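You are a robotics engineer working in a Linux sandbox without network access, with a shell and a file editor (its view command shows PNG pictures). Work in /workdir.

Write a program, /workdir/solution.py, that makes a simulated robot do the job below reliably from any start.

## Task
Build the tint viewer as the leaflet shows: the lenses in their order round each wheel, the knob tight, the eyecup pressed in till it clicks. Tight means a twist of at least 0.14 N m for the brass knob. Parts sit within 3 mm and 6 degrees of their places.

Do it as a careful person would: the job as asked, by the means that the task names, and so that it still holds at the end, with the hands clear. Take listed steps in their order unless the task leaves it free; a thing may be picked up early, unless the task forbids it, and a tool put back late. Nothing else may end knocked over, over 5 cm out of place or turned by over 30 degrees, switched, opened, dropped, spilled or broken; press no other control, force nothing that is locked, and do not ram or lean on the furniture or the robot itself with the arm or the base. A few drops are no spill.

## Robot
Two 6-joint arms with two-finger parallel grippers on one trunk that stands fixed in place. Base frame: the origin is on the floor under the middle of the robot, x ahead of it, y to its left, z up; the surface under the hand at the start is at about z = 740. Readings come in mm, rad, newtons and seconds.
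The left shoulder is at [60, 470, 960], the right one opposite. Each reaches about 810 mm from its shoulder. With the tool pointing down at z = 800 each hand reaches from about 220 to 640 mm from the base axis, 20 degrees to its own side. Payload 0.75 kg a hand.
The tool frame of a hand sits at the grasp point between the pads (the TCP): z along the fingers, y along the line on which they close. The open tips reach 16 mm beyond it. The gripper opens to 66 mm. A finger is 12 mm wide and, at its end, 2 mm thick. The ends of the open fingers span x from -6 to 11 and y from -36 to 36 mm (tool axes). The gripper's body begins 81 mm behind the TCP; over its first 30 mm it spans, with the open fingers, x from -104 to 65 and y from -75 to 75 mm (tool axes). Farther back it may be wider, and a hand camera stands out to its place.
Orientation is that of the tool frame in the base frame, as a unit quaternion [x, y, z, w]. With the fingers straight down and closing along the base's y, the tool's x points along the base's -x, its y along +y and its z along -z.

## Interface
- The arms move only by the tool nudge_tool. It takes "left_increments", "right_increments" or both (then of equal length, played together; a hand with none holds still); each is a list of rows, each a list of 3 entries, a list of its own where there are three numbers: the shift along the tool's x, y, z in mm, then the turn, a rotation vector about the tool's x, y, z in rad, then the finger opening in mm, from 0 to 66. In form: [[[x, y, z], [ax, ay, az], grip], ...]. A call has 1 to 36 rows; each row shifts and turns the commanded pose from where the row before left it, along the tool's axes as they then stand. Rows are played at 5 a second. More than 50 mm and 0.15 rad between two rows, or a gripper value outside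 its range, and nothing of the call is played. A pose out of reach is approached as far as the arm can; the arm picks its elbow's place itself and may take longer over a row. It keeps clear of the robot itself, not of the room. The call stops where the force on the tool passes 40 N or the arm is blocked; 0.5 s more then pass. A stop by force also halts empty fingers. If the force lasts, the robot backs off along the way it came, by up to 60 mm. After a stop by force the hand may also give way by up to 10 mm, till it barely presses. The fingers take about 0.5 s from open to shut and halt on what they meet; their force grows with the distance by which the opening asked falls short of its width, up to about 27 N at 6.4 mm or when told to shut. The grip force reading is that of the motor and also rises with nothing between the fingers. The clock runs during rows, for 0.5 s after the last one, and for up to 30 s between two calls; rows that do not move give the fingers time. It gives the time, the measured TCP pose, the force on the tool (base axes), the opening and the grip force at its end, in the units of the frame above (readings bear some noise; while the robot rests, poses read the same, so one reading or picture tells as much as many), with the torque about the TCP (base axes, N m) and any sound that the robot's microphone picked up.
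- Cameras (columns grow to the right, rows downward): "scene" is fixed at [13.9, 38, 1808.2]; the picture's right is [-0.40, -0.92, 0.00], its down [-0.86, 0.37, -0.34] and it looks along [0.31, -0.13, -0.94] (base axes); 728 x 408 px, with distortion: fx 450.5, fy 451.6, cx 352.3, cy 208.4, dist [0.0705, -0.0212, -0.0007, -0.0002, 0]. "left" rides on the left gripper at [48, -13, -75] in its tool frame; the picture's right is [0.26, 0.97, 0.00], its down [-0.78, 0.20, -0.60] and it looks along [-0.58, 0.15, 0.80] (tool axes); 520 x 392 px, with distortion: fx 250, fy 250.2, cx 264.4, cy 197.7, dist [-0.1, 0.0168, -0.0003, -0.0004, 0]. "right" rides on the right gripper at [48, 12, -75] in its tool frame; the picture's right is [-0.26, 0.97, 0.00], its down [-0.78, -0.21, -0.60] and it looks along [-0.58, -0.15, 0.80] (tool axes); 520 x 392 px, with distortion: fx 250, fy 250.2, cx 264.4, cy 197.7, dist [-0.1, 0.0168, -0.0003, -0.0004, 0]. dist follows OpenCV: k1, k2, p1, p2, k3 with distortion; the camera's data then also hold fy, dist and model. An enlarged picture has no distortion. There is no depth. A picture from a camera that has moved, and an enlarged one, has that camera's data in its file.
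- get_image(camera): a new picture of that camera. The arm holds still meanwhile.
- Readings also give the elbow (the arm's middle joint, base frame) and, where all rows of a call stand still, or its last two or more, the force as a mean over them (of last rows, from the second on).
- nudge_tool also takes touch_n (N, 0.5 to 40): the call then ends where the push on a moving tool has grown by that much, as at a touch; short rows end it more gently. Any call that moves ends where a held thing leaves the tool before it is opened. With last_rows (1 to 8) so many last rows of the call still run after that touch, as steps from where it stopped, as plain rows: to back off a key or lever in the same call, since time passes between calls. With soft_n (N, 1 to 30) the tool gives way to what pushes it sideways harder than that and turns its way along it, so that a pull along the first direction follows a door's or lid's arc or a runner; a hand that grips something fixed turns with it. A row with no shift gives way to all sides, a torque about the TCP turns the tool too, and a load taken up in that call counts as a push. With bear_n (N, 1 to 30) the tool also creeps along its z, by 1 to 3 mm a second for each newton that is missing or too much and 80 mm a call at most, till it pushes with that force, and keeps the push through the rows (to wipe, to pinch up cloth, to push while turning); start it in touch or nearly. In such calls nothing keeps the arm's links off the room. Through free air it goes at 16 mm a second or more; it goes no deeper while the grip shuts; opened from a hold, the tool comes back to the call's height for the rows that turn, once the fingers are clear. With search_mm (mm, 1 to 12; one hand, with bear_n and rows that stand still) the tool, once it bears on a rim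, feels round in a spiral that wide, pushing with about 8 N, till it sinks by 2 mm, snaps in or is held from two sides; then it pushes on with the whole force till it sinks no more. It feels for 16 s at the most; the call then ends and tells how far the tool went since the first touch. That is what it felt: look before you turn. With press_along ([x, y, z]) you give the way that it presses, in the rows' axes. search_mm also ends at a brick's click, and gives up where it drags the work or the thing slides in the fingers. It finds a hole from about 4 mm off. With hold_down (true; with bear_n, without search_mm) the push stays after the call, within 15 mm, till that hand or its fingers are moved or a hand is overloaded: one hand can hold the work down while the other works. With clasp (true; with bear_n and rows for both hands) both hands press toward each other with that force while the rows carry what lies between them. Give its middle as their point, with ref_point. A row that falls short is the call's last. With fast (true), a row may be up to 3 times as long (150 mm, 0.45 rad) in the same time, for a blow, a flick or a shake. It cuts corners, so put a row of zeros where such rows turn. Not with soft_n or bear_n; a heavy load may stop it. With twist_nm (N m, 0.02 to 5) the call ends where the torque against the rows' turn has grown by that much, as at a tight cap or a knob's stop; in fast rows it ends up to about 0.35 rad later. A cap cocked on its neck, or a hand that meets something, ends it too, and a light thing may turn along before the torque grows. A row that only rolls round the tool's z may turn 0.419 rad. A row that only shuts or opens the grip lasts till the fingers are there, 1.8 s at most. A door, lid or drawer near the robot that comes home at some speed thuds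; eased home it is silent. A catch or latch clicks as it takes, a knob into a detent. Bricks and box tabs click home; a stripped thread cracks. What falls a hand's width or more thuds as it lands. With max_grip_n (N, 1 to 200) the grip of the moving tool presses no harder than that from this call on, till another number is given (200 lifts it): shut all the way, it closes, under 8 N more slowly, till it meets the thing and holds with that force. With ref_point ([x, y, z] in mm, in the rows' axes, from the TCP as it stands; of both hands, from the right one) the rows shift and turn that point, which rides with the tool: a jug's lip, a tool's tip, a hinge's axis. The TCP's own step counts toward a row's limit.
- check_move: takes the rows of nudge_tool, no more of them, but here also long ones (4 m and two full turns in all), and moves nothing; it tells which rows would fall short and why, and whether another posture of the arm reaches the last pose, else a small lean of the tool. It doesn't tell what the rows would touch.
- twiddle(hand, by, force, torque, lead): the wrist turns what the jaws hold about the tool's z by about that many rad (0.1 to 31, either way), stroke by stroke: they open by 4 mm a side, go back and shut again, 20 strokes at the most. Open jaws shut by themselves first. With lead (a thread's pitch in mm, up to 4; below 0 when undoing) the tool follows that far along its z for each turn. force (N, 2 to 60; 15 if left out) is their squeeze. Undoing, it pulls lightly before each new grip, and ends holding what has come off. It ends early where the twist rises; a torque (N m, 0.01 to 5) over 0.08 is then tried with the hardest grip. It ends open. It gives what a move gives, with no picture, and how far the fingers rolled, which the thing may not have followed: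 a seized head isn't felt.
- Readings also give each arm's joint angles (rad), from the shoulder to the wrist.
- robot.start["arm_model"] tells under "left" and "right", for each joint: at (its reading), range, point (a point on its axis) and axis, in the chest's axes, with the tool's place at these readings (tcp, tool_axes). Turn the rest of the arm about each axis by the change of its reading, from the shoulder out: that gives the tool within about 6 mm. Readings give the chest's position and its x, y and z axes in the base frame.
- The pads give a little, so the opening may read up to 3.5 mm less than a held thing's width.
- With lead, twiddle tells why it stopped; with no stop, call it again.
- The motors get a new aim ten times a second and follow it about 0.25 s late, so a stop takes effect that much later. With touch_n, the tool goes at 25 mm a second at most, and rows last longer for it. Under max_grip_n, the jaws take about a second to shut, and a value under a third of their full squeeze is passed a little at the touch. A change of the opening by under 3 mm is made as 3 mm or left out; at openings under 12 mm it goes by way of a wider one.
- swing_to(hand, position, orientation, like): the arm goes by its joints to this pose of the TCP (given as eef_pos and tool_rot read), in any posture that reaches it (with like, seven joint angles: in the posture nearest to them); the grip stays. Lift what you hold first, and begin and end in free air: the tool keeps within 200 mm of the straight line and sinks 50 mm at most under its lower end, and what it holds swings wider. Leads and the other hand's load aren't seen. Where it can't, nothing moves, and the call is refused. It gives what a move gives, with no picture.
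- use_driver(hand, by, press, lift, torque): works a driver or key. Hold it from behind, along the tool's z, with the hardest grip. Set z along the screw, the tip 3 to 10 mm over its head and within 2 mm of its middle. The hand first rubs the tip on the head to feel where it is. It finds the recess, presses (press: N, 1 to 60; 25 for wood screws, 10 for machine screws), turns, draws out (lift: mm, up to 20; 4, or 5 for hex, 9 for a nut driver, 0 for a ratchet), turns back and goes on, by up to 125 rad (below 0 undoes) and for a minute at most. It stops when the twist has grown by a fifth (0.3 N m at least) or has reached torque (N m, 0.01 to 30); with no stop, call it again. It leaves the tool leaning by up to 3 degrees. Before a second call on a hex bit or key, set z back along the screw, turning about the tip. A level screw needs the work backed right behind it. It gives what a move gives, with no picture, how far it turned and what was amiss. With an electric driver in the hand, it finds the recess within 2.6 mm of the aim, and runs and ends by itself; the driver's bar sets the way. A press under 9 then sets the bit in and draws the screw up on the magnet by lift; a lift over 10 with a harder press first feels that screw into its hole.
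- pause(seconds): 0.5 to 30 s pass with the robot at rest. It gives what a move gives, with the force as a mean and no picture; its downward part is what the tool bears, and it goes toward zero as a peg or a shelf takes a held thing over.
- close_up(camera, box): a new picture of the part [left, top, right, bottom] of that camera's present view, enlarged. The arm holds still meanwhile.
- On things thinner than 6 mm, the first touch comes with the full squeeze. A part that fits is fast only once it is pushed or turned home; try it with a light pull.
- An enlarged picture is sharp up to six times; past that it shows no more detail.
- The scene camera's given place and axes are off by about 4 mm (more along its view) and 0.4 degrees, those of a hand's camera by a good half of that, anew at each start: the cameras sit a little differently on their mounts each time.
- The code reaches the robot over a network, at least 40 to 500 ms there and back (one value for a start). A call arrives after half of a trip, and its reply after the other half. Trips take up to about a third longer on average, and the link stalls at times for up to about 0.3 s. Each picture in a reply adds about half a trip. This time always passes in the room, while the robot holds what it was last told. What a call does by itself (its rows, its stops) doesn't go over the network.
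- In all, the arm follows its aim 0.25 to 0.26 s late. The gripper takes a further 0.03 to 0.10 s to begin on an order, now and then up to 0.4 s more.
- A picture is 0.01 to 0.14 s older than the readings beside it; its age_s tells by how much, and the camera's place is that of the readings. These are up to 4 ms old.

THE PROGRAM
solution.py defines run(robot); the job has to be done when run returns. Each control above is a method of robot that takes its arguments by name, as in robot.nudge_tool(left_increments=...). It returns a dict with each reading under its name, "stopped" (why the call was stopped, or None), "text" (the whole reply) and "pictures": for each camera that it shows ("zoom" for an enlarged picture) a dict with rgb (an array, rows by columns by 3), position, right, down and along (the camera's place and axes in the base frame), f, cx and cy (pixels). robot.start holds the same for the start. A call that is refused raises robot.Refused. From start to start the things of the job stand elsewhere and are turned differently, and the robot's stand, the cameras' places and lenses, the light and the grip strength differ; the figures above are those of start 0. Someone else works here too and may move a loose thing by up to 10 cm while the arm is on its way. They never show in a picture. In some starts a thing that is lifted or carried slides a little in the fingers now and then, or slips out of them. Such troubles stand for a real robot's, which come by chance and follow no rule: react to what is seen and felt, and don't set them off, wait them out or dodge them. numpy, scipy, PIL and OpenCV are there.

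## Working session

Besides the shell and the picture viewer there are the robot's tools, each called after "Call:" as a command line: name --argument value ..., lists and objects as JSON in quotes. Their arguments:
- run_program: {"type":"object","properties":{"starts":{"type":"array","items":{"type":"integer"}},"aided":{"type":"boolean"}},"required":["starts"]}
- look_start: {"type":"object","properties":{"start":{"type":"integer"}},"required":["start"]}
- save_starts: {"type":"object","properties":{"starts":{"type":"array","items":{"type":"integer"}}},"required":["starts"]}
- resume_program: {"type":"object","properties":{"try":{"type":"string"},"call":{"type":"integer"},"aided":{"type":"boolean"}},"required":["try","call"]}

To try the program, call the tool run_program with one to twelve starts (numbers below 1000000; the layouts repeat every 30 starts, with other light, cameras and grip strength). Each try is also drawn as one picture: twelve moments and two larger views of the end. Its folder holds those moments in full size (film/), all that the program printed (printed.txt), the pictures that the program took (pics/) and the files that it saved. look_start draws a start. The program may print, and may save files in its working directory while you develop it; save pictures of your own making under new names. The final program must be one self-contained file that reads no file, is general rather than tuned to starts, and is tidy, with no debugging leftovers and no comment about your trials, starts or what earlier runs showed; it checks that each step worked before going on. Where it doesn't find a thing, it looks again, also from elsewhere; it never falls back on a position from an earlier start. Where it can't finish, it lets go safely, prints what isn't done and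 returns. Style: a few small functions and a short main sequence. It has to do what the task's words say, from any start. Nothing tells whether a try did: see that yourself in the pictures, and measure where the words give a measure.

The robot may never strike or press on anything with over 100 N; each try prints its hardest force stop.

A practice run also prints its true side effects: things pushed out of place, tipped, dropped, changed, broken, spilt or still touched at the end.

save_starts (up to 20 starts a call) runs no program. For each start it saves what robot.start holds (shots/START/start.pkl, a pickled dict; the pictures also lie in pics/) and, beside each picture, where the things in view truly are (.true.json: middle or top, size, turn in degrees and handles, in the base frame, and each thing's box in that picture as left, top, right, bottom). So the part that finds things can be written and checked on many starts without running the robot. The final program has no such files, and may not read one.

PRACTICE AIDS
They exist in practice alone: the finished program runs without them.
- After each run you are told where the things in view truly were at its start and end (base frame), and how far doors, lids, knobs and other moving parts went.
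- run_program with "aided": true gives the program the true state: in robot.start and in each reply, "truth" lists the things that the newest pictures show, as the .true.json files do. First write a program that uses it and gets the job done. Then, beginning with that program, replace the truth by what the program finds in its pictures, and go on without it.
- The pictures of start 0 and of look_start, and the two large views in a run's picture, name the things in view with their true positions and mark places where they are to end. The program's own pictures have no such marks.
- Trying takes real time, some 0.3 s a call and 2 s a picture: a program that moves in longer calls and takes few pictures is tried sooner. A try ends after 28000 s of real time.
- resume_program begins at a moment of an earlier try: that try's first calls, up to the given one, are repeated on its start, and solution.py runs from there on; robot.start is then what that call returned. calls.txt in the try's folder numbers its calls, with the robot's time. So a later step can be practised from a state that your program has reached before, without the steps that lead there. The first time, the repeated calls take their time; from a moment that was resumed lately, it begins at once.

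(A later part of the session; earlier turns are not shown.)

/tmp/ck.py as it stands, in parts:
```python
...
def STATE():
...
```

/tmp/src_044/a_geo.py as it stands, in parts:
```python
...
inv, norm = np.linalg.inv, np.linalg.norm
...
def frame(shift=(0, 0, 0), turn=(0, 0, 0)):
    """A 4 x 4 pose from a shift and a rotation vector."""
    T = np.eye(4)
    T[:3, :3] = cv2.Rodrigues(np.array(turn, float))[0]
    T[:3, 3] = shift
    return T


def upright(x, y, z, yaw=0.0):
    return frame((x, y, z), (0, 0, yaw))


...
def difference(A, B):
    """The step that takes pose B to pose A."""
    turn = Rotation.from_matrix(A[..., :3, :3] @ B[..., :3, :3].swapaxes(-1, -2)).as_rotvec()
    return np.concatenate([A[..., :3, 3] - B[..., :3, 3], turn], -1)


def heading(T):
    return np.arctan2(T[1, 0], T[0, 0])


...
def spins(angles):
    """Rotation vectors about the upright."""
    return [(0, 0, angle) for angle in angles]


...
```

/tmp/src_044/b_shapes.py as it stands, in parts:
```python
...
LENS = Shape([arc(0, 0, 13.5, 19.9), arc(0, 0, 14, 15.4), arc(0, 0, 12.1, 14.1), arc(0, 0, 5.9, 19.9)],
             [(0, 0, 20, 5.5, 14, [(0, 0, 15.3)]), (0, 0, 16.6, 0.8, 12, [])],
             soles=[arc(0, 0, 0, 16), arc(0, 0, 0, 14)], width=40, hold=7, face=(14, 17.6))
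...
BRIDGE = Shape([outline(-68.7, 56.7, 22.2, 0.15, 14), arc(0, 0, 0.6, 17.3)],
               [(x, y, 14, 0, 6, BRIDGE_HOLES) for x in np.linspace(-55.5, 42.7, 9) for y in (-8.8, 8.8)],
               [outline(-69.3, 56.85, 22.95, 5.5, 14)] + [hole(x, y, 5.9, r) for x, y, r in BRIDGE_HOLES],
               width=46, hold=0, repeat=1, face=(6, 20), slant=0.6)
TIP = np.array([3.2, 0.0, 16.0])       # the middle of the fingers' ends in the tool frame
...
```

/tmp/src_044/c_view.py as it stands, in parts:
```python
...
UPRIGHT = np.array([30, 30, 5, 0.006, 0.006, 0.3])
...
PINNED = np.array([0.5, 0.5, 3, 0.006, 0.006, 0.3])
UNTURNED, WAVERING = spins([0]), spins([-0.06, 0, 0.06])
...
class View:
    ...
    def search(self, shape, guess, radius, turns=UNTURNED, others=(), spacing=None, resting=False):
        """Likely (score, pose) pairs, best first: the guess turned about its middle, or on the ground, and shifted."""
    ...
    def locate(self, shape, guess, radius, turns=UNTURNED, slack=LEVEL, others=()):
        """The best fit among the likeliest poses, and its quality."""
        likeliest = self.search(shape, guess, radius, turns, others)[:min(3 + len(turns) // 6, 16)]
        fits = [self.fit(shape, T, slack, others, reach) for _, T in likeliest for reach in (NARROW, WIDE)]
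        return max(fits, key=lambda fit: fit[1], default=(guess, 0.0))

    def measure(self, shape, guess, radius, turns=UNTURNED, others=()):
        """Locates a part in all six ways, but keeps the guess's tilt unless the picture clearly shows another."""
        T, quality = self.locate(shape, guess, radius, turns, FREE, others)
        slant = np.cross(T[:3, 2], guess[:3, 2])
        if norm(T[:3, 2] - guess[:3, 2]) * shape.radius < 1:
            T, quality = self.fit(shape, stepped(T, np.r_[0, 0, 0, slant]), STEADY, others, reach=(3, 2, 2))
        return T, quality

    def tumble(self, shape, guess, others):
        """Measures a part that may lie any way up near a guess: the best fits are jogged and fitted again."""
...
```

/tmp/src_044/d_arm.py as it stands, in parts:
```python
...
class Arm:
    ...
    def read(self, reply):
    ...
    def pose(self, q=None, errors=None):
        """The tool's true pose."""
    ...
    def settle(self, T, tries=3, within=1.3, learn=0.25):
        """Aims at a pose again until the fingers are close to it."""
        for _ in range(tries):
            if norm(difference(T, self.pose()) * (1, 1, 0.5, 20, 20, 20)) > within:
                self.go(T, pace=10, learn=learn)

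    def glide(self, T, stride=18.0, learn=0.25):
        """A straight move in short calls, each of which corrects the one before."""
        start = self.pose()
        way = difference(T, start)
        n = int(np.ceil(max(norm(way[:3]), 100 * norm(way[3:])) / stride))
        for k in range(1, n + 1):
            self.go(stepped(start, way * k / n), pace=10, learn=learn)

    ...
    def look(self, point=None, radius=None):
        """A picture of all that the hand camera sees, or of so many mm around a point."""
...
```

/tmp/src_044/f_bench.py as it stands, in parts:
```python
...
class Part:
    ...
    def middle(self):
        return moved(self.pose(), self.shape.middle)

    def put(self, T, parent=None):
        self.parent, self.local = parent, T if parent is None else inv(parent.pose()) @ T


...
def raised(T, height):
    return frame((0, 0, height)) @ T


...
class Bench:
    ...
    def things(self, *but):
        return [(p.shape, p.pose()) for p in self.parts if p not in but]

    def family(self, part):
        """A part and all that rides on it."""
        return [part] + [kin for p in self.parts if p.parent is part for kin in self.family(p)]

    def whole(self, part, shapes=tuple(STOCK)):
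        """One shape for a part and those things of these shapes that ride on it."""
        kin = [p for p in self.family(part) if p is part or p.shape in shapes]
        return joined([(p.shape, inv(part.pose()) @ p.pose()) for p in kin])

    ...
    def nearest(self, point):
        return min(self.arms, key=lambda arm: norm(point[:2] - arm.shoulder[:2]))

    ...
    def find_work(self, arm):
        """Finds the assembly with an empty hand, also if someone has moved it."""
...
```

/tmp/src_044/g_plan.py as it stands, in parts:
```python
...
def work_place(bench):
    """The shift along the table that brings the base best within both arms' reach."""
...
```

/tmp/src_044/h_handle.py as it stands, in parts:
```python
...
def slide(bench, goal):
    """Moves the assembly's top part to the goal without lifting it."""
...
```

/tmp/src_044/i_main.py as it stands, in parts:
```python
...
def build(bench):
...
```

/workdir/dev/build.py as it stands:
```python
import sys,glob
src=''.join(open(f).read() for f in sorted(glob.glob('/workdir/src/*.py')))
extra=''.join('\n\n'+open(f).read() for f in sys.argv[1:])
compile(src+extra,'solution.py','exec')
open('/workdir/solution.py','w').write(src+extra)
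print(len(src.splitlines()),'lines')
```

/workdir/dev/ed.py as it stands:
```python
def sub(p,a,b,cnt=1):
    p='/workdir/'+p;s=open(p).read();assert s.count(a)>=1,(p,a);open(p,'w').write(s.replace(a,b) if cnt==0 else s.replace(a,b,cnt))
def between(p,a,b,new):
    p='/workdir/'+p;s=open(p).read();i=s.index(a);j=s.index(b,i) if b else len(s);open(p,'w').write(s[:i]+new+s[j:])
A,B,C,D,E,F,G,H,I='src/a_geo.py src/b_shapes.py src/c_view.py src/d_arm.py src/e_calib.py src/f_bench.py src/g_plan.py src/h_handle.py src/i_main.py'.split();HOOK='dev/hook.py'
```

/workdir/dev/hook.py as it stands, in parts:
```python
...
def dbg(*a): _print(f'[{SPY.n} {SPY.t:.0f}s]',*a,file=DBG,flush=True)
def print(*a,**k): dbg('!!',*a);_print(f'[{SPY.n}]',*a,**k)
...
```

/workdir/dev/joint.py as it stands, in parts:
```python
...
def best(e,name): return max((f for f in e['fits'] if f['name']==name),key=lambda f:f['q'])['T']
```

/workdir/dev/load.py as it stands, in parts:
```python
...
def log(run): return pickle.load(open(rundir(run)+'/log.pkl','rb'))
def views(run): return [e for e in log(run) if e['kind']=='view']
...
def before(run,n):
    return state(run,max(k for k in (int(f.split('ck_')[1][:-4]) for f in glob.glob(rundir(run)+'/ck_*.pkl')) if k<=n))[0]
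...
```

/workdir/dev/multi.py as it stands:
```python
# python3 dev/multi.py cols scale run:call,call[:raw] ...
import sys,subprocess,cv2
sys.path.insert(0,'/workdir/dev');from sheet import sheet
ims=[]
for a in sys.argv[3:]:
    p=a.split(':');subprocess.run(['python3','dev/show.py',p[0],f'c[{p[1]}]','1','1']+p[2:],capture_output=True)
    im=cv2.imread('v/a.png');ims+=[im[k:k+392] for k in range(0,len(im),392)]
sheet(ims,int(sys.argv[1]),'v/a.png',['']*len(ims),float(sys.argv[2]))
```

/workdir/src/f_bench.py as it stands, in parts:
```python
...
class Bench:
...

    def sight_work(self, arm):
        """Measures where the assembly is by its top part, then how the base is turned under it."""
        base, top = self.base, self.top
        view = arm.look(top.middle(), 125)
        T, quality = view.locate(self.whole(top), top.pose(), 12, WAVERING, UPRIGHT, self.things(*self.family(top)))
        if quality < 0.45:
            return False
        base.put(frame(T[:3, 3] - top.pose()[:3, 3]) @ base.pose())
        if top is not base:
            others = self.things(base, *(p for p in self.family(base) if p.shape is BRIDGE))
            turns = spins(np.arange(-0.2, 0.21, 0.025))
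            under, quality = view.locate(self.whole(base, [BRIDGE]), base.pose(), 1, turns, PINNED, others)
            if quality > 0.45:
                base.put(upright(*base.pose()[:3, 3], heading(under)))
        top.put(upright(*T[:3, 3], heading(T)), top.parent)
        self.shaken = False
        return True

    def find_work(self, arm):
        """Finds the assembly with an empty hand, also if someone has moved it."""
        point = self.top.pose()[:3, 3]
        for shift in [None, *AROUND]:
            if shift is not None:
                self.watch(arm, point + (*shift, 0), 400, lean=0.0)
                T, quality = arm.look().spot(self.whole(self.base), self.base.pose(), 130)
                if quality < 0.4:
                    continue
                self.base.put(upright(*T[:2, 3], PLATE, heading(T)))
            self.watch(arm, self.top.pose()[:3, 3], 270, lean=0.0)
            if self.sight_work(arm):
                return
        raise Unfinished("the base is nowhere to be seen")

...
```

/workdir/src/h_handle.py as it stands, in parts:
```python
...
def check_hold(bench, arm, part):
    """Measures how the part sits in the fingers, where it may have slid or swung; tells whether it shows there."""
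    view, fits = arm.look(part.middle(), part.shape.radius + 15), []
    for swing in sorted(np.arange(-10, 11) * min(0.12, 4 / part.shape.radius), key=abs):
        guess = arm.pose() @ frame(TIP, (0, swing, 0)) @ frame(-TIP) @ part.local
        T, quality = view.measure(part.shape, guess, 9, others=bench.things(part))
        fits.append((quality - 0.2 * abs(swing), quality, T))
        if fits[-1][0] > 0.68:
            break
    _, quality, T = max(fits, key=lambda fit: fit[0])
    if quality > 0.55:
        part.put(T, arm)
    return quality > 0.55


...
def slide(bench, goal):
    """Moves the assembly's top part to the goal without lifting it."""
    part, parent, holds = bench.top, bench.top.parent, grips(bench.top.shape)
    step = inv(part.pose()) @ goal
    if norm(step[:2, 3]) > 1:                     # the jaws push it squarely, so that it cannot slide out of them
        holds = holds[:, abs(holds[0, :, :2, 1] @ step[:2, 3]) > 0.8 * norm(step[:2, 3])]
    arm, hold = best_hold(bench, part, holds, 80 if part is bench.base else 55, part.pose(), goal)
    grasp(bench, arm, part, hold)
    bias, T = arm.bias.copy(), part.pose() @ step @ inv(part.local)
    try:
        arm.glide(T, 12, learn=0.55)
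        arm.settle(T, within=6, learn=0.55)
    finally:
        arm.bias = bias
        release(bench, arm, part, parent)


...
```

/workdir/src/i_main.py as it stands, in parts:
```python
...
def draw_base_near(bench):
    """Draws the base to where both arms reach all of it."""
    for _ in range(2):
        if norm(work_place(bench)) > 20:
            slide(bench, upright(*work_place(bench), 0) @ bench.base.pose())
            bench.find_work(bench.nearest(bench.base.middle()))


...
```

```bash
cd /workdir && python3 - <<'E'
exec(open('dev/ed.py').read())
between(F,'    def sight_work(self, arm):','    def find_work(','''    def move_work(self, T):
        """Notes where the assembly's top part stands; the base goes with it, but does not turn with a wheel."""
        self.base.put(frame(T[:3, 3] - self.top.pose()[:3, 3]) @ self.base.pose())
        self.top.put(upright(*T[:3, 3], heading(T)), self.top.parent)

    def sight_work(self, arm):
        """Measures where the assembly is by its top part, then how the base is turned under it."""
        base, top = self.base, self.top
        view = arm.look(top.middle(), 125)
        T, quality = view.locate(self.whole(top), top.pose(), 12, WAVERING, UPRIGHT, self.things(*self.family(top)))
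        if quality < 0.45:
            return False
        self.move_work(T)
        if top is not base:
            others = self.things(base, *(p for p in self.family(base) if p.shape is BRIDGE))
            turns = spins(np.arange(-0.2, 0.21, 0.025))
            under, quality = view.locate(self.whole(base, [BRIDGE]), base.pose(), 1, turns, PINNED, others)
            if quality > 0.45:
                base.put(upright(*base.pose()[:3, 3], heading(under)))
                self.move_work(T)
        self.shaken = False
        return True

''')
sub(H,'''    bias, T = arm.bias.copy(), part.pose() @ step @ inv(part.local)
    try:
        arm.glide(T, 12, learn=0.55)
        arm.settle(T, within=6, learn=0.55)
    finally:
        arm.bias = bias
''','''    bias, hold = arm.bias.copy(), inv(part.local)
    part.put(part.pose(), parent)
    try:
        arm.glide(part.pose() @ step @ hold, 12, learn=0.55)
        arm.settle(part.pose() @ step @ hold, within=6, learn=0.55)
    finally:
        arm.bias = bias
        bench.move_work(arm.pose() @ inv(hold))
''')
sub(I,"slide(bench, upright(*work_place(bench), 0) @ bench.base.pose())","slide(bench, upright(*work_place(bench), 0) @ bench.top.pose())")
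E
cat dev/embeds.py; python3 dev/multi.py 2 1.0 044_start198:243,245 044_start198:243,245:raw
```

```text
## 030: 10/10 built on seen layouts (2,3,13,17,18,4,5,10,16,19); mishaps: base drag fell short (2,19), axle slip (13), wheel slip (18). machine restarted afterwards
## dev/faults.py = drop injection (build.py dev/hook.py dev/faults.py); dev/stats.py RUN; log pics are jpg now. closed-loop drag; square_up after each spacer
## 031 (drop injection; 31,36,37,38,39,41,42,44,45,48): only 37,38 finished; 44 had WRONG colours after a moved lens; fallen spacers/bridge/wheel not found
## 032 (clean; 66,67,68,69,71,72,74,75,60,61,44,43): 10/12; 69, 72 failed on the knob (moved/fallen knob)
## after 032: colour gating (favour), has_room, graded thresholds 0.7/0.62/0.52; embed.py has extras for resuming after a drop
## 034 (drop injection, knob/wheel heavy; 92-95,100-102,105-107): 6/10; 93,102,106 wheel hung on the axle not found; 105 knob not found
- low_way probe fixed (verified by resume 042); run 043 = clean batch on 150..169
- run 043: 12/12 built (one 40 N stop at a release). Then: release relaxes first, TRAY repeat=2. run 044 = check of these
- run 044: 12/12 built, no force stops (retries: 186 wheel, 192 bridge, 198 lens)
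# python3 dev/embeds.py STEPS run:ck[:call:SHAPE:arm:x:y] ... -> /tmp/ck.py; the case is picked by the time of robot.start
import sys,base64,zlib,pickle
cases=[]
for a in sys.argv[2:]:
    run,ck,*rest=a.split(':');call=int(rest[0]) if rest else int(ck)
    L=pickle.load(open(f'runs/{run}/log.pkl','rb'));t=[e['r']['t'] for e in L if e['kind']=='call' and e['n']<=call and 't' in e['r']][-1]
    cases.append((t,base64.b64encode(zlib.compress(open(f'runs/{run}/ck_{ck}.pkl','rb').read())).decode(),call,rest[1:]))
open('/tmp/ck.py','w').write(f'''STEPS={sys.argv[1]}
CASES={cases!r}
def STATE():
    t,s,call,rest=min(CASES,key=lambda c:abs(c[0]-SPY.start.get('t',0)))
    st=restore(s,call);b=st[0]
    if rest:
        b.name_lenses()
        for a in b.arms: a.read(SPY.start);a.lose_track();a.opening=min(a.gap,66.)
        a=b.arms[int(rest[1])];p=min(b.loose(globals()[rest[0]]),key=lambda p:norm(p.middle()[:2]-(float(rest[2]),float(rest[3]))));p.put(frame(moved(a.pose(),TIP)));b.forget(p);recover(b)
    return st
''')
print([(c[0],c[2]) for c in cases])
```

View /workdir/v/a.png

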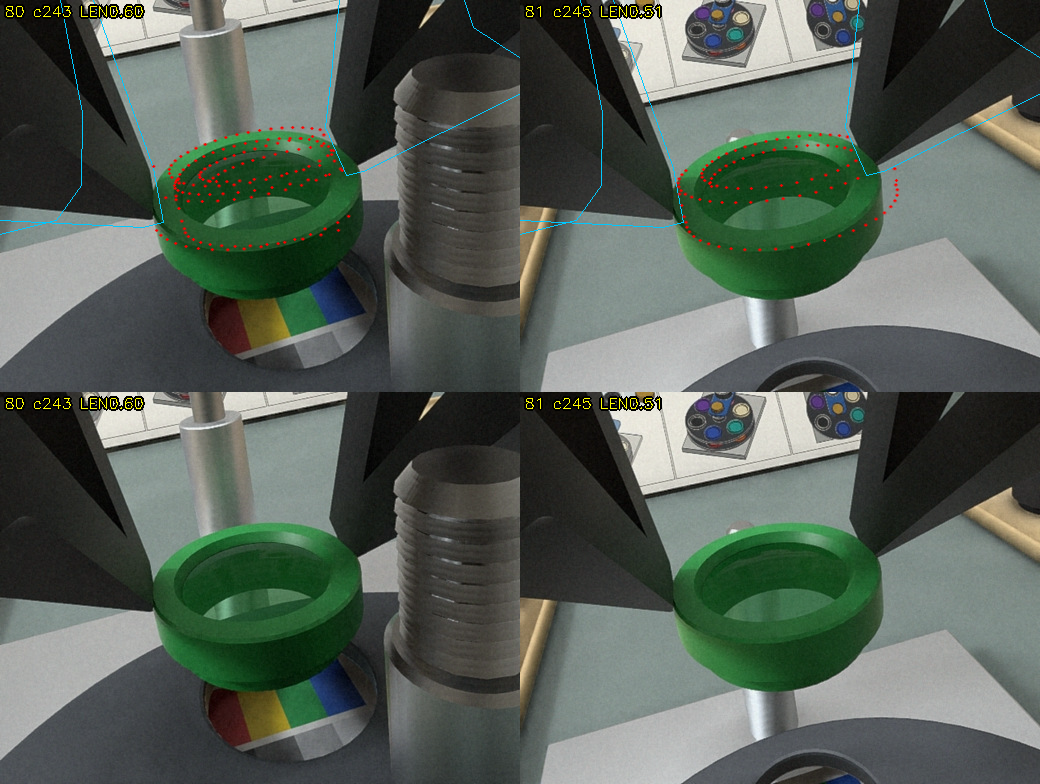

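```bash
cd /workdir && cat > /tmp/h.py <<'E'
exec(open('/workdir/dev/load.py').read())
import re
def cases(d):
    txt=open(d+'/dbg.txt').read();ns={int(m) for m in re.findall(r'\[(\d+) \d+s\]\s+hold',txt)}
    return [e for e in pickle.load(open(d+'/log.pkl','rb')) if e['kind']=='view' and e['n'] in ns]
worst=[]
for d in sorted(glob.glob('/workdir/runs/044_*'))[int(sys.argv[1])::2]:
    for e in cases(d):
        v=view(e);sh=globals()[e['fits'][0]['name']];best=max(e['fits'],key=lambda f:f['q'])
        g=e['fits'][-1]['T'] if best['q']>0.68 else e['fits'][0]['guess']
        a,qa=v.measure(sh,g,9);b,qb=v.measure(sh,g,20)
        worst.append((round(float(norm(difference(a,b)[:3])),1),d[-3:],e['n'],e['fits'][0]['name'],round(float(qa),2),round(float(qb),2),difference(b,g).round(2)))
worst.sort(key=lambda w:-w[0]);print(len(worst));[print(w) for w in worst[:6]]
E
python3 /tmp/h.py 0 > /tmp/h0 & python3 /tmp/h.py 1 > /tmp/h1; wait; cat /tmp/h0 /tmp/h1
```

```text
130
(1.6, '198', 243, 'LENS', 0.46, 0.45, array([ 5.37, -2.38, -2.35,  0.01, -0.05, -0.  ]))
(0.0, '180', 184, 'SPACER', 0.83, 0.83, array([-0., -0.,  0.,  0., -0., -0.]))
(0.0, '180', 218, 'WHEEL', 0.71, 0.71, array([ 0.  , -0.01, -0.  , -0.  , -0.  , -0.  ]))
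(0.0, '180', 248, 'LENS', 0.77, 0.77, array([-0.02,  0.02, -0.01,  0.  ,  0.  ,  0.  ]))
(0.0, '180', 270, 'LENS', 0.87, 0.87, array([-0., -0.,  0., -0.,  0., -0.]))
(0.0, '180', 341, 'LENS', 0.95, 0.95, array([-0.,  0., -0., -0.,  0., -0.]))
131
(0.0, '181', 169, 'SPACER', 0.89, 0.89, array([ 0.01,  0.  , -0.02, -0.  , -0.  , -0.  ]))
(0.0, '181', 209, 'WHEEL', 0.84, 0.84, array([-0.,  0.,  0.,  0.,  0.,  0.]))
(0.0, '181', 290, 'LENS', 0.92, 0.92, array([-0.  , -0.01, -0.01, -0.  ,  0.  ,  0.  ]))
(0.0, '181', 312, 'LENS', 0.95, 0.95, array([-0.01, -0.  , -0.01, -0.  , -0.  , -0.  ]))
(0.0, '181', 335, 'LENS', 0.94, 0.94, array([ 0.,  0.,  0.,  0.,  0., -0.]))
(0.0, '181', 357, 'LENS', 0.91, 0.91, array([-0.  , -0.01,  0.01, -0.  ,  0.  ,  0.  ]))
```

```bash
cd /workdir && cat > /tmp/h2.py <<'E'
exec(open('/workdir/dev/load.py').read())
b=before('044_start198',243);arm=b.arms[1]
V={e['n']:e for e in views('044_start198')}
e=V[239];tool=e['pose']@inv(arm.camera);loc0=inv(tool)@e['fits'][-1]['T']
for n in (243,245):
    e=V[n];v=view(e);tool=e['pose']@inv(arm.camera);g=tool@loc0
    T,q=v.tumble(LENS,g,[]);print(n,q,'tool frame',difference(inv(tool)@T,loc0),'world',difference(T,g))
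    for sw in np.arange(-5,6)*0.12:
        gs=tool@frame(TIP,(0,sw,0))@frame(-TIP)@loc0
        print('  ',round(sw,2),[(round(float(q2),2),round(float(norm(difference(T2,T)[:3])),1)) for T2,q2 in (v.measure(LENS,gs,r) for r in (9,14,20))],difference(T,gs))
E
python3 /tmp/h2.py
```

```text
243 0.5591788228711477 tool frame [ 12.59  -1.97 -13.71  -0.85   0.14  -0.77] world [-18.12  -2.12   4.18   0.27   0.13   1.12]
   -0.6 [(0.4, 16.1), (0.4, 15.2), (0.44, 7.5)] [-23.79  -2.17   4.66  -0.08   0.66   1.17]
   -0.48 [(0.33, 14.0), (0.4, 11.3), (0.36, 11.2)] [-22.65  -2.16   4.84  -0.01   0.56   1.17]
   -0.36 [(0.36, 14.6), (0.38, 15.7), (0.34, 12.9)] [-21.5   -2.15   4.88   0.06   0.45   1.16]
   -0.24 [(0.47, 14.6), (0.41, 10.5), (0.46, 7.1)] [-20.35  -2.14   4.79   0.13   0.34   1.15]
   -0.12 [(0.42, 18.1), (0.38, 9.5), (0.46, 19.3)] [-19.21  -2.13   4.55   0.2    0.24   1.13]
   0.0 [(0.46, 5.5), (0.38, 13.2), (0.41, 9.3)] [-18.12  -2.12   4.18   0.27   0.13   1.12]
   0.12 [(0.46, 15.9), (0.46, 7.4), (0.41, 7.4)] [-17.08  -2.11   3.69   0.33   0.03   1.1 ]
   0.24 [(0.44, 9.9), (0.44, 12.4), (0.47, 2.8)] [-16.1   -2.1    3.07   0.4   -0.08   1.07]
   0.36 [(0.51, 9.9), (0.46, 2.5), (0.44, 4.6)] [-15.21  -2.09   2.34   0.46  -0.19   1.05]
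   0.48 [(0.44, 8.3), (0.48, 2.3), (0.41, 8.2)] [-14.41  -2.08   1.51   0.53  -0.29   1.02]
   0.6 [(0.47, 12.2), (0.3, 4.5), (0.46, 1.4)] [-13.71  -2.07   0.59   0.59  -0.4    0.99]
245 0.8528731964888225 tool frame [ 2.83  0.17  4.15 -0.56  0.   -0.8 ] world [ 0.    0.18 -5.03  0.01 -0.    0.98]
   -0.6 [(0.32, 7.8), (0.31, 7.6), (0.36, 10.0)] [-5.67  0.12 -4.54 -0.29  0.55  0.95]
   -0.48 [(0.37, 4.8), (0.28, 5.9), (0.28, 5.9)] [-4.53  0.13 -4.37 -0.23  0.44  0.96]
   -0.36 [(0.34, 9.3), (0.25, 8.8), (0.41, 15.1)] [-3.37  0.15 -4.33 -0.17  0.33  0.97]
   -0.24 [(0.31, 6.8), (0.36, 13.3), (0.25, 13.3)] [-2.22  0.16 -4.42 -0.11  0.22  0.97]
   -0.12 [(0.41, 4.2), (0.39, 2.9), (0.41, 4.2)] [-1.09  0.17 -4.66 -0.05  0.11  0.98]
   0.0 [(0.46, 4.4), (0.45, 4.4), (0.33, 9.9)] [ 0.    0.18 -5.03  0.01 -0.    0.98]
   0.12 [(0.45, 10.2), (0.44, 8.5), (0.47, 7.3)] [ 1.04  0.2  -5.53  0.07 -0.11  0.98]
   0.24 [(0.41, 6.1), (0.38, 11.0), (0.44, 10.9)] [ 2.02  0.21 -6.14  0.12 -0.22  0.97]
   0.36 [(0.36, 7.0), (0.45, 17.9), (0.38, 20.7)] [ 2.91  0.22 -6.88  0.18 -0.33  0.96]
   0.48 [(0.26, 8.4), (0.26, 8.3), (0.48, 8.0)] [ 3.71  0.23 -7.71  0.24 -0.44  0.96]
   0.6 [(0.44, 16.8), (0.43, 20.5), (0.33, 29.2)] [ 4.41  0.24 -8.63  0.3  -0.55  0.94]
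```

```bash
cd /workdir && python3 - <<'E'
exec(open('dev/ed.py').read())
sub(H,'''    for swing in sorted(np.arange(-10, 11) * min(0.12, 4 / part.shape.radius), key=abs):
        guess = arm.pose() @ frame(TIP, (0, swing, 0)) @ frame(-TIP) @ part.local
''','''    swings = sorted(np.arange(-10, 11) * min(0.12, 4 / part.shape.radius), key=abs)
    for swing, slip in itertools.product(swings, (0, 3, 6)):
        guess = raised(arm.pose(), -slip) @ frame(TIP, (0, swing, 0)) @ frame(-TIP) @ part.local
''')
E
cat > /tmp/h2.py <<'E'
exec(open('/workdir/dev/load.py').read())
b=before('044_start198',243);arm=b.arms[1]
V={e['n']:e for e in views('044_start198')}
e=V[239];tool=e['pose']@inv(arm.camera);loc0=inv(tool)@e['fits'][-1]['T']
for n in (243,245):
    e=V[n];v=view(e);tool=e['pose']@inv(arm.camera);g=tool@loc0
    for slip in (0,1,2,3,4,5,6,7,8):
        T,q=v.measure(LENS,raised(g,-slip),9);print(n,slip,round(q,2),difference(T,g))
E
python3 /tmp/h2.py; grep -h "hold True" runs/04[34]_*/dbg.txt | python3 -c "
import sys,re
R=[]
for l in sys.stdin:
    v=[float(x) for x in re.search(r'True \[(.*?)\]',l).group(1).split()]
    R.append((v[2],l.strip()))
for r in sorted(R)[:12]: print(r[1])"
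```

```text
243 0 0.46 [-12.93  -0.42   3.21  -0.04   0.1    0.  ]
243 1 0.47 [-6.34 -0.64 -0.53 -0.05  0.03  0.  ]
243 2 0.78 [ 0.08  0.17 -5.03 -0.    0.    0.  ]
243 3 0.76 [ 0.08  0.17 -5.04 -0.    0.    0.  ]
243 4 0.76 [ 0.07  0.17 -5.03 -0.    0.    0.  ]
243 5 0.76 [ 0.09  0.17 -5.04 -0.    0.    0.  ]
243 6 0.78 [ 0.07  0.17 -5.02 -0.    0.    0.  ]
243 7 0.76 [ 0.08  0.17 -5.04 -0.    0.    0.  ]
243 8 0.76 [ 0.09  0.17 -5.04 -0.    0.    0.  ]
245 0 0.46 [-2.57  2.26 -2.14  0.07 -0.02 -0.  ]
245 1 0.8 [ 0.18  0.13 -5.1  -0.    0.    0.  ]
245 2 0.77 [ 0.17  0.13 -5.1  -0.    0.    0.  ]
245 3 0.8 [ 0.17  0.13 -5.1  -0.    0.    0.  ]
245 4 0.8 [ 0.17  0.13 -5.1  -0.    0.    0.  ]
245 5 0.79 [ 0.17  0.13 -5.1  -0.    0.    0.  ]
245 6 0.79 [ 0.17  0.13 -5.1  -0.    0.    0.  ]
245 7 0.79 [ 0.17  0.13 -5.1  -0.    0.    0.  ]
245 8 0.78 [ 0.18  0.13 -5.1  -0.    0.    0.  ]
[212 361s]   hold True [ 0.8 -0.2 -5.8] [-0.2  0.1  2.5] 0.74 gap 29.1
[594 1032s]   hold True [-0.9  1.  -4.8] [ 0.  -0.1 -0. ] 0.87 gap 38.5
[336 593s]   hold True [-0.1 -0.5 -3.9] [-0.2  0.1  0. ] 0.82 gap 38.1
[268 470s]   hold True [-0.  -0.5 -3.8] [-0.1 -0.  -0.1] 0.88 gap 38.1
[519 820s]   hold True [ 1.1 -0.2 -3.7] [ 0.  -0.  -1.9] 0.9 gap 29.2
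[217 344s]   hold True [ 0.2  0.3 -3.5] [-0.  -0.   2.1] 0.75 gap 28.9
[224 417s]   hold True [-0.1 -0.4 -3.3] [ 0.  -0.1  2.7] 0.87 gap 29.2
[721 1191s]   hold True [ 0.2 -1.8 -2.7] [-0.5  0.2  0. ] 0.88 gap 38.4
[747 1316s]   hold True [ 1.   0.2 -2.6] [ 0.8 -0.7 -0. ] 0.97 gap 39.4
[356 619s]   hold True [ 0.7 -0.7 -2.2] [-0. -0.  0.] 0.91 gap 38.5
[378 617s]   hold True [ 0.3  0.7 -1.9] [ 0. -0. -0.] 0.9 gap 24.6
[564 925s]   hold True [-0.3  0.1 -1.5] [ 0.1  0.  -0.1] 0.92 gap 38.4
```

```bash
cd /workdir && sed -i 's/itertools.product(swings, (0, 3, 6))/itertools.product(swings, (0, 5))/' src/h_handle.py && grep "checkpoint step 14\|checkpoint step 23" runs/044_start186/dbg.txt runs/044_start192/dbg.txt runs/044_start194/dbg.txt
```

```text
runs/044_start186/dbg.txt:[393 637s] == checkpoint step 14 squaring up
runs/044_start186/dbg.txt:[850 1404s] == checkpoint step 23 squaring up
runs/044_start192/dbg.txt:[398 702s] == checkpoint step 14 squaring up
runs/044_start192/dbg.txt:[590 1031s] == checkpoint step 23 squaring up
runs/044_start194/dbg.txt:[391 648s] == checkpoint step 14 squaring up
runs/044_start194/dbg.txt:[602 966s] == checkpoint step 23 squaring up
```

```bash
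cd /workdir && python3 dev/embeds.py 2 044_start186:393 044_start194:602 && cat >> /tmp/ck.py <<'E'
def test(robot):
    bench,res=STATE();RESULTS[:]=res;SKIP[0]=len(res)
    if SPY.start['t']>900:
        slide(bench,upright(80,0,0)@bench.top.pose());bench.find_work(bench.nearest(bench.base.middle()));print('pushed away to',bench.base.pose()[:3,3])
    build(bench)
E
python3 dev/build.py dev/hook.py /tmp/ck.py
```

```text
[(636.7, 393), (966.4, 602)]
1783 lines
```

Call:
resume_program --try "044_start186" --call 393

```text
start 186: the program ran to its end; ended at 723 s after 50 calls; force stops 0; side effects: none; picture: runs/045_start186/film.png
truly, at the start (base frame, mm): tint viewer base middle [448.0, 49.0, 787.0], turned -87.0 degrees; white spacer middle [339.0, 234.0, 755.0], turned -90.0 degrees; white spacer middle [409.0, 234.0, 755.0], turned -90.0 degrees; white spacer middle [339.0, -94.0, 755.0], turned -90.0 degrees; lens wheel middle [533.0, 380.0, 754.0], turned -90.0 degrees; red tint lens middle [407.0, -224.0, 752.0], turned -90.0 degrees; orange tint lens middle [337.0, 307.0, 752.0], turned -94.0 degrees; yellow tint lens middle [337.0, -156.0, 752.0], turned -90.0 degrees; green tint lens middle [407.0, 296.0, 752.0], turned -90.0 degrees; brown tint lens middle [337.0, 364.0, 752.0], turned -90.0 degrees; grey tint lens middle [407.0, -292.0, 752.0], turned -90.0 degrees; lens wheel middle [533.0, -240.0, 754.0], turned -90.0 degrees; blue tint lens middle [407.0, 432.0, 752.0], turned -90.0 degrees; teal tint lens middle [319.0, -299.0, 752.0], turned 3.0 degrees; cream tint lens middle [407.0, 364.0, 752.0], turned -90.0 degrees; pink tint lens middle [407.0, -156.0, 752.0], turned -90.0 degrees
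truly, at the end (base frame, mm): tint viewer base middle [349.0, 30.0, 787.0], turned -89.0 degrees; white spacer middle [330.0, 29.0, 786.0], turned -108.0 degrees; white spacer middle [409.0, 235.0, 755.0], turned -90.0 degrees; lens wheel middle [330.0, 30.0, 799.0], turned -149.0 degrees; red tint lens middle [276.0, 29.0, 771.0], turned -118.0 degrees; orange tint lens middle [304.0, -18.0, 771.0], turned -154.0 degrees; yellow tint lens middle [358.0, -17.0, 771.0], turned -30.0 degrees; green tint lens middle [384.0, 30.0, 771.0], turned -89.0 degrees; brown tint lens middle [356.0, 77.0, 771.0], turned -179.0 degrees; grey tint lens middle [302.0, 76.0, 771.0], turned -59.0 degrees; lens wheel middle [330.0, 30.0, 773.0], turned -29.0 degrees; blue tint lens middle [407.0, 432.0, 752.0], turned -90.0 degrees; teal tint lens middle [319.0, -300.0, 752.0], turned 3.0 degrees; cream tint lens middle [407.0, 364.0, 752.0], turned -90.0 degrees; pink tint lens middle [407.0, -157.0, 752.0], turned -90.0 degrees; purple tint lens middle [337.0, -225.0, 752.0], turned -90.0 degrees
[443] real 117 s, cpu 16 s
```

Call:
resume_program --try "044_start194" --call 602

```text
start 194: the program ran to its end; ended at 1122 s after 97 calls; force stops 0; side effects: none; picture: runs/046_start194/film.png
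truly, at the start (base frame, mm): tint viewer base middle [477.0, -37.0, 787.0], turned -79.0 degrees; white spacer middle [279.0, 153.0, 755.0], turned -96.0 degrees; white spacer middle [349.0, 147.0, 755.0], turned -96.0 degrees; white spacer middle [289.0, -196.0, 755.0], turned -91.0 degrees; lens wheel middle [487.0, 280.0, 754.0], turned -96.0 degrees; red tint lens middle [355.0, -327.0, 752.0], turned -91.0 degrees; orange tint lens middle [276.0, 366.0, 752.0], turned -144.0 degrees; yellow tint lens middle [286.0, -258.0, 752.0], turned -91.0 degrees; green tint lens middle [353.0, 208.0, 752.0], turned -96.0 degrees; brown tint lens middle [298.0, 274.0, 752.0], turned -110.0 degrees; grey tint lens middle [355.0, -395.0, 752.0], turned -91.0 degrees; lens wheel middle [481.0, -344.0, 754.0], turned -91.0 degrees; blue tint lens middle [366.0, 344.0, 752.0], turned -96.0 degrees; teal tint lens middle [285.0, -394.0, 752.0], turned -91.0 degrees; cream tint lens middle [360.0, 276.0, 752.0], turned -96.0 degrees; pink tint lens middle [356.0, -259.0, 752.0], turned -91.0 degrees
truly, at the end (base frame, mm): tint viewer base middle [352.0, -19.0, 787.0], turned -89.0 degrees; white spacer middle [332.0, -19.0, 786.0], turned -94.0 degrees; white spacer middle [332.0, -20.0, 760.0], turned -103.0 degrees; lens wheel middle [333.0, -19.0, 773.0], turned -147.0 degrees; orange tint lens middle [308.0, -67.0, 771.0], turned 32.0 degrees; yellow tint lens middle [362.0, -65.0, 771.0], turned -28.0 degrees; green tint lens middle [387.0, -17.0, 771.0], turned -73.0 degrees; brown tint lens middle [358.0, 29.0, 771.0], turned 175.0 degrees; grey tint lens middle [304.0, 26.0, 771.0], turned 3.0 degrees; lens wheel middle [332.0, -19.0, 799.0], turned -29.0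 degrees; blue tint lens middle [278.0, -21.0, 797.0], turned -171.0 degrees; teal tint lens middle [306.0, -67.0, 797.0], turned -59.0 degrees; cream tint lens middle [360.0, -65.0, 797.0], turned 160.0 degrees; pink tint lens middle [386.0, -18.0, 797.0], turned -90.0 degrees; purple tint lens middle [358.0, 28.0, 797.0], turned -44.0 degrees; black tint lens middle [304.0, 27.0, 797.0], turned -110.0 degrees
[624] pushed away to [407.02 -14.92 754.68]
[699] real 362 s, cpu 27 s
```

```bash
cd /workdir && cut -c1-220 runs/045_start186/dbg.txt | grep -v "settle\|grip"; echo; cut -c1-220 runs/046_start194/dbg.txt | grep -v "grip"; cat > /tmp/g.py <<'E'
exec(open('/workdir/dev/load.py').read())
for d in sorted(glob.glob(f'/workdir/runs/{sys.argv[1]}_*')):
    L=pickle.load(open(d+'/log.pkl','rb'))
    F=sorted([(round(float(norm(e['r'][s+'_ft_force'])),0),e['n'],s[0]) for e in L if e['kind']=='call' and e['name']!='close_up' for s in('left','right') if s+'_ft_force' in e['r']],reverse=True)
    print(d[-3:],F[:7])
E
python3 /tmp/g.py 046
```

```text
[393 0s] == checkpoint step 14 squaring up
[395 640s] tray [0.1 0.3 0. ] [ 0.   0.  -0.1] 0.69
[398 647s] tray [-0.9 -0.4  0. ] [0.  0.  0.1] 0.67
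[401 655s]   work [ 0.2 -0.5 -0.1] [ 0.  0. -0.] post -0.4 wheel 6.5 [0.7, 0.79]
[403 659s]   work [ 0.   0.7 -0. ] [0. 0. 0.] post 0.3 wheel 6.3 [0.72, 0.74]
[409 668s]   work [-0.3  0.  -0.1] [0.  0.  0.1] post 0.1 wheel 6.3 [0.7, 0.49]
[417 680s]   work [ 0.8 -0.6 -1. ] [ 0.   0.  -0.2] post -0.3 wheel -0.1 [0.72, 0.72]
[417 680s] == checkpoint step 15 wheel
[417 680s] route left lean 0.0 facing 0 -59 from [533. 381. 745.] to [331.  29. 790.] 
[419 686s]   sight WHEEL [-0.5  0.1  0.1] [-0.  -0.  -0.1] 0.9
[425 694s]   sight WHEEL [-0.2 -0.   0.4] [0. 0. 0.] 0.9
[429 705s]   hold True [ 1.  -0.2 -0.1] [-0.6 -0.2  0. ] 0.77 gap 29.4
[430 705s]   work [-0.5  0.2  0.2] [ 0.  0. -0.] post 0.0 wheel -0.2 [0.83, 0.0]
[438 718s]   lower 48>46.8(0.2) 42>41.7(0.6) 36>34.7(0.3) 30>29.6(0.4) 24>22.8(0.4) 18>17.6(0.3) 6>6.2(0.1) -2>0.6(0.1) | [ 0.1 -0.1  0.6] [-0.1  0.1 -0. ]
[443 723s]   sight WHEEL [0.1 0.1 0.6] [-0. -0. -0.] 0.71
[443 723s] !! real 117 s, cpu 16 s

[604 968s]   work [ 0.   0.  -0.2] [0.  0.  0.1] post 0.1 wheel 4.1 [0.62, 0.54]
[609 977s]   settle 0 [ 0.5 -0.5 -0.1] [-0.  -0.  -0.1]
[610 977s]   work [-0.  -0.1  0.3] [ 0.   0.  -0.1] post 0.0 wheel 4.0 [0.64, 0.25]
[618 989s]   settle 0 [-0.9  3.9  0.1] [ 0.6 -0.3 -0. ]
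[624 998s]   work [-0.6  0.5 -1.6] [0. 0. 0.] post -3.8 wheel 7.8 [0.69, 0.8]
[624 998s] !! pushed away to [407.02 -14.92 754.68]
[624 998s] == checkpoint step 23 squaring up
[627 1005s] tray [-3.3  2.4  0. ] [ 0.   0.  -0.9] 0.74
[630 1012s] tray [ 3.8 -0.4  0. ] [0.  0.  0.2] 0.72
[630 1012s] work_place [-75.  -5.] [407.02 -14.92 754.68] 0.4
[630 1012s] work_place [-75.  -5.] [407.02 -14.92 754.68] 0.4
[632 1017s]   work [-0.3  0.2  1.1] [ 0.   0.  -0.1] post 0.1 wheel 7.6 [0.72, 0.76]
[639 1028s]   settle 2 [0.6 0.3 0.2] [ 0.1 -0.1 -0.2]
[640 1028s]   work [-0.1  0.1 -0.1] [0.  0.  0.2] post 0.0 wheel 7.8 [0.63, 0.4]
[648 1040s]   settle 0 [-0.3 -0.6  0.4] [ 0.1 -0.1  0.3]
[654 1048s]   work [ 0.3  0.1 -0.3] [0.  0.  0.1] post 0.7 wheel 7.5 [0.74, 0.81]
[656 1052s]   work [0.2 0.  0.2] [0. 0. 0.] post 0.0 wheel 7.5 [0.74, 0.81]
[658 1056s]   work [0.1 0.2 0.4] [ 0.  0. -0.] post 0.1 wheel 7.4 [0.72, 0.58]
[663 1064s]   settle 0 [-0.1 -0.1 -1. ] [-0.   0.1 -0.1]
[664 1064s]   work [ 0.1  0.  -0.1] [0. 0. 0.] post 0.0 wheel 7.4 [0.75, 0.28]
[667 1070s]   settle 0 [-0.2 -0.2  0.1] [-0.1  0.   0.1]
[673 1078s]   work [-0.  -0.2 -0.7] [0. 0. 0.] post -0.1 wheel 0.2 [0.73, 0.81]
[673 1078s] == checkpoint step 24 bridge
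[673 1078s] route left lean 0.14 facing -6 1 from [488. 134. 756.] to [386. -19. 817.] 
[676 1087s]   sight BRIDGE [-3.1  0.4 -0.4] [-0.   0.  -0.3] 0.89
[681 1094s]   settle 0 [-0.  -0.1  0.5] [-0.1  0.1  0.2]
[682 1094s]   sight BRIDGE [ 0.1 -0.2  0.3] [-0.   0.   0.1] 0.78
[686 1101s]   hold True [-0.6 -0.1  0.5] [-0.  0. -0.] 0.73 gap 45.0
[687 1101s]   work [0.1 0.6 0.7] [0.  0.  0.2] post 0.1 wheel 0.2 [0.76, 0.6]
[689 1105s]   settle 1 [-0.1 -0.2 -1.1] [-0.1 -0.1  0.1]
[694 1116s]   lower 22>21.7(1.4) 22>20.9(0.2) 16>16.0(1.0) 10>12.0(1.4) 4>8.9(0.5) W4>3.1(0.4) -2>1.8(0.5) | [ 0.1 -0.5  1.8] [-0.1  0.  -0. ]
[699 1122s]   sight BRIDGE [ 0.3 -0.2 -0.7] [ 0.   0.  -0.2] 0.86
[699 1122s] !! real 362 s, cpu 27 s
194 [(19.0, 616, 'r'), (19.0, 615, 'r'), (19.0, 614, 'r'), (18.0, 612, 'r'), (15.0, 643, 'r'), (15.0, 642, 'r'), (15.0, 613, 'r')]
```

```bash
cd /workdir; python3 dev/build.py && python3 dev/lint.py | grep -v "unused local"; ls runs/044_start199 runs/044_start199/film | head -50; tail -12 runs/044_start199/calls.txt | cut -c1-250; ls runs/044_start199/pics | tail -4; grep -n "open(\|pickle\|dbg\|print(" solution.py; grep -n "#" solution.py | cut -c1-170
```

```text
1783 lines
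unused globals {'hole'}
unused methods set()
stored, never read set()
unknown attrs set()
long lines []
runs/044_start199:
calls.txt
ck_118.pkl
ck_165.pkl
ck_194.pkl
ck_2.pkl
ck_202.pkl
ck_234.pkl
ck_256.pkl
ck_278.pkl
ck_301.pkl
ck_322.pkl
ck_344.pkl
ck_366.pkl
ck_396.pkl
ck_403.pkl
ck_41.pkl
ck_431.pkl
ck_454.pkl
ck_476.pkl
ck_498.pkl
ck_520.pkl
ck_542.pkl
ck_565.pkl
ck_590.pkl
ck_597.pkl
ck_623.pkl
ck_646.pkl
ck_713.pkl
ck_734.pkl
ck_745.pkl
dbg.txt
film
film.png
log.pkl
pics
printed.txt
solution.py

runs/044_start199/film:
00_0s.png
01_38s.png
02_77s.png
03_143s.png
04_209s.png
05_296s.png
06_412s.png
07_576s.png
08_755s.png
09_935s.png
738 1237.4 s nudge_tool
739 1238.6 s nudge_tool
740 1240.1 s nudge_tool
741 1241.4 s nudge_tool
742 1242.6 s nudge_tool
743 1244.7 s nudge_tool
744 1246.3 s nudge_tool
745 1247.6 s nudge_tool
746 1249.1 s nudge_tool
747 1250.3 s nudge_tool
748 1251.6 s nudge_tool
749 1254.7 s nudge_tool
792_zoom.json
792_zoom.png
794_zoom.json
794_zoom.png
1662:            print(f"{what}: {mishap}")
1767:            print(f"setting a part down: {mishap}")
1773:            print(f"clearing the hands: {mishap}")
1780:        print("The tint viewer is built.")
1782:        print(f"The tint viewer is not finished, from this step on: {trouble}")
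14:# ---------------------------------------------------------------- frames
66:# ---------------------------------------------------------------- shapes
103:ROUND = 24                             # a round part counts as looking the same so often in a full turn
112:        self.width, self.hold = width, hold       # where it is gripped: how wide it is there, and how high that is
113:        self.repeat = repeat                      # how often it looks the same in a full turn
114:        self.slant = slant                        # how far from upright it is looked for after a fall
115:        self.face = arc(0, 0, *face)[:, :3]       # a ring (height, radius) on its top that shows its colour
176:RIM = Shape([outline(-165 - more, 165 + more, 138 + more, 12) for more in (-9, -6, -3, 0, 3)])       # with a margin
185:STACK = Shape([], [(0, 0, 80, -30, 12, [])])        # the top wheel with its lenses and all that is under it
204:TIP = np.array([3.2, 0.0, 16.0])       # the middle of the fingers' ends in the tool frame
239:# ---------------------------------------------------------------- pictures
241:FREE = np.array([30, 30, 30, 0.3, 0.3, 0.3])        # how far a fit may stray from its guess: shifts, then turns
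247:NARROW, WIDE = (6, 4, 3, 2, 2), (12, 9, 6, 4, 3, 2, 2)        # how many pixels a fit reaches for edges, round by round
441:# ---------------------------------------------------------------- arms
443:JOINTS = [0, 1, 3, 4, 5, 6]            # the readings hold a seventh joint that never moves
445:WRIST = np.array([0.0, 0.0, -200.0])   # in the tool frame
446:STRAIGHT = 606.0                       # from the shoulder to the wrist when the arm is stretched out
447:STIFFNESS = np.array([45, 250, 170, 10, 90, 6])        # of the joints, in N m per rad
448:# Expected size of an arm's errors: joint zeros, sag under weight, the shoulder's mount, the gripper's mount.
484:        self.mirror = np.sign(self.axes[5] @ self.home[:3, 2])        # the two arms count their rolls opposite ways
674:# ---------------------------------------------------------------- calibration
676:TABLE, FLOOR, PLATE = 740.0, 745.0, 755.0       # heights of the table, the trays' floors and the base's top
798:# ---------------------------------------------------------------- what is where
801:STANDS = {BRIDGE: 10, SPACER: 6}       # these parts lie on stands of this height in the trays
802:BERTHS = ((66, 35), (66, -35))         # where there is room for a wheel in the left tray and in the right one
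808:CRUISE = 878.0                         # the height at which the fingers' ends pass over everything
877:        self.calibration = self.base = self.top = None        # `top`: the base, or the last wheel on it
878:        self.lost, self.blocked = [], []                      # where parts went missing; tool poses that did not work
1180:# ---------------------------------------------------------------- planning
1184:STOPOVER = 3.0                         # the cost of setting a part down on the way, in the units of `efforts`
1336:# ---------------------------------------------------------------- handling
1338:STUD = 80.0                            # the height of the axle's end over the base
1339:TIGHT = 0.14                           # N m
1380:            start = upright(*away * min(room - norm(away), 12) / norm(away), 1) @ start      # from under the wheels
1514:    hidden = part.shape is WHEEL and not bench.shaken       # a wheel may hide the base, which has just been seen
1569:    idling = [0.04]                               # the twist that the wrist reads while the knob runs freely
1616:    if norm(step[:2, 3]) > 1:                     # the jaws push it squarely, so that it cannot slide out of them
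1645:# ---------------------------------------------------------------- the job
1647:# The leaflet's order, anticlockwise from above, beginning at the post.
```

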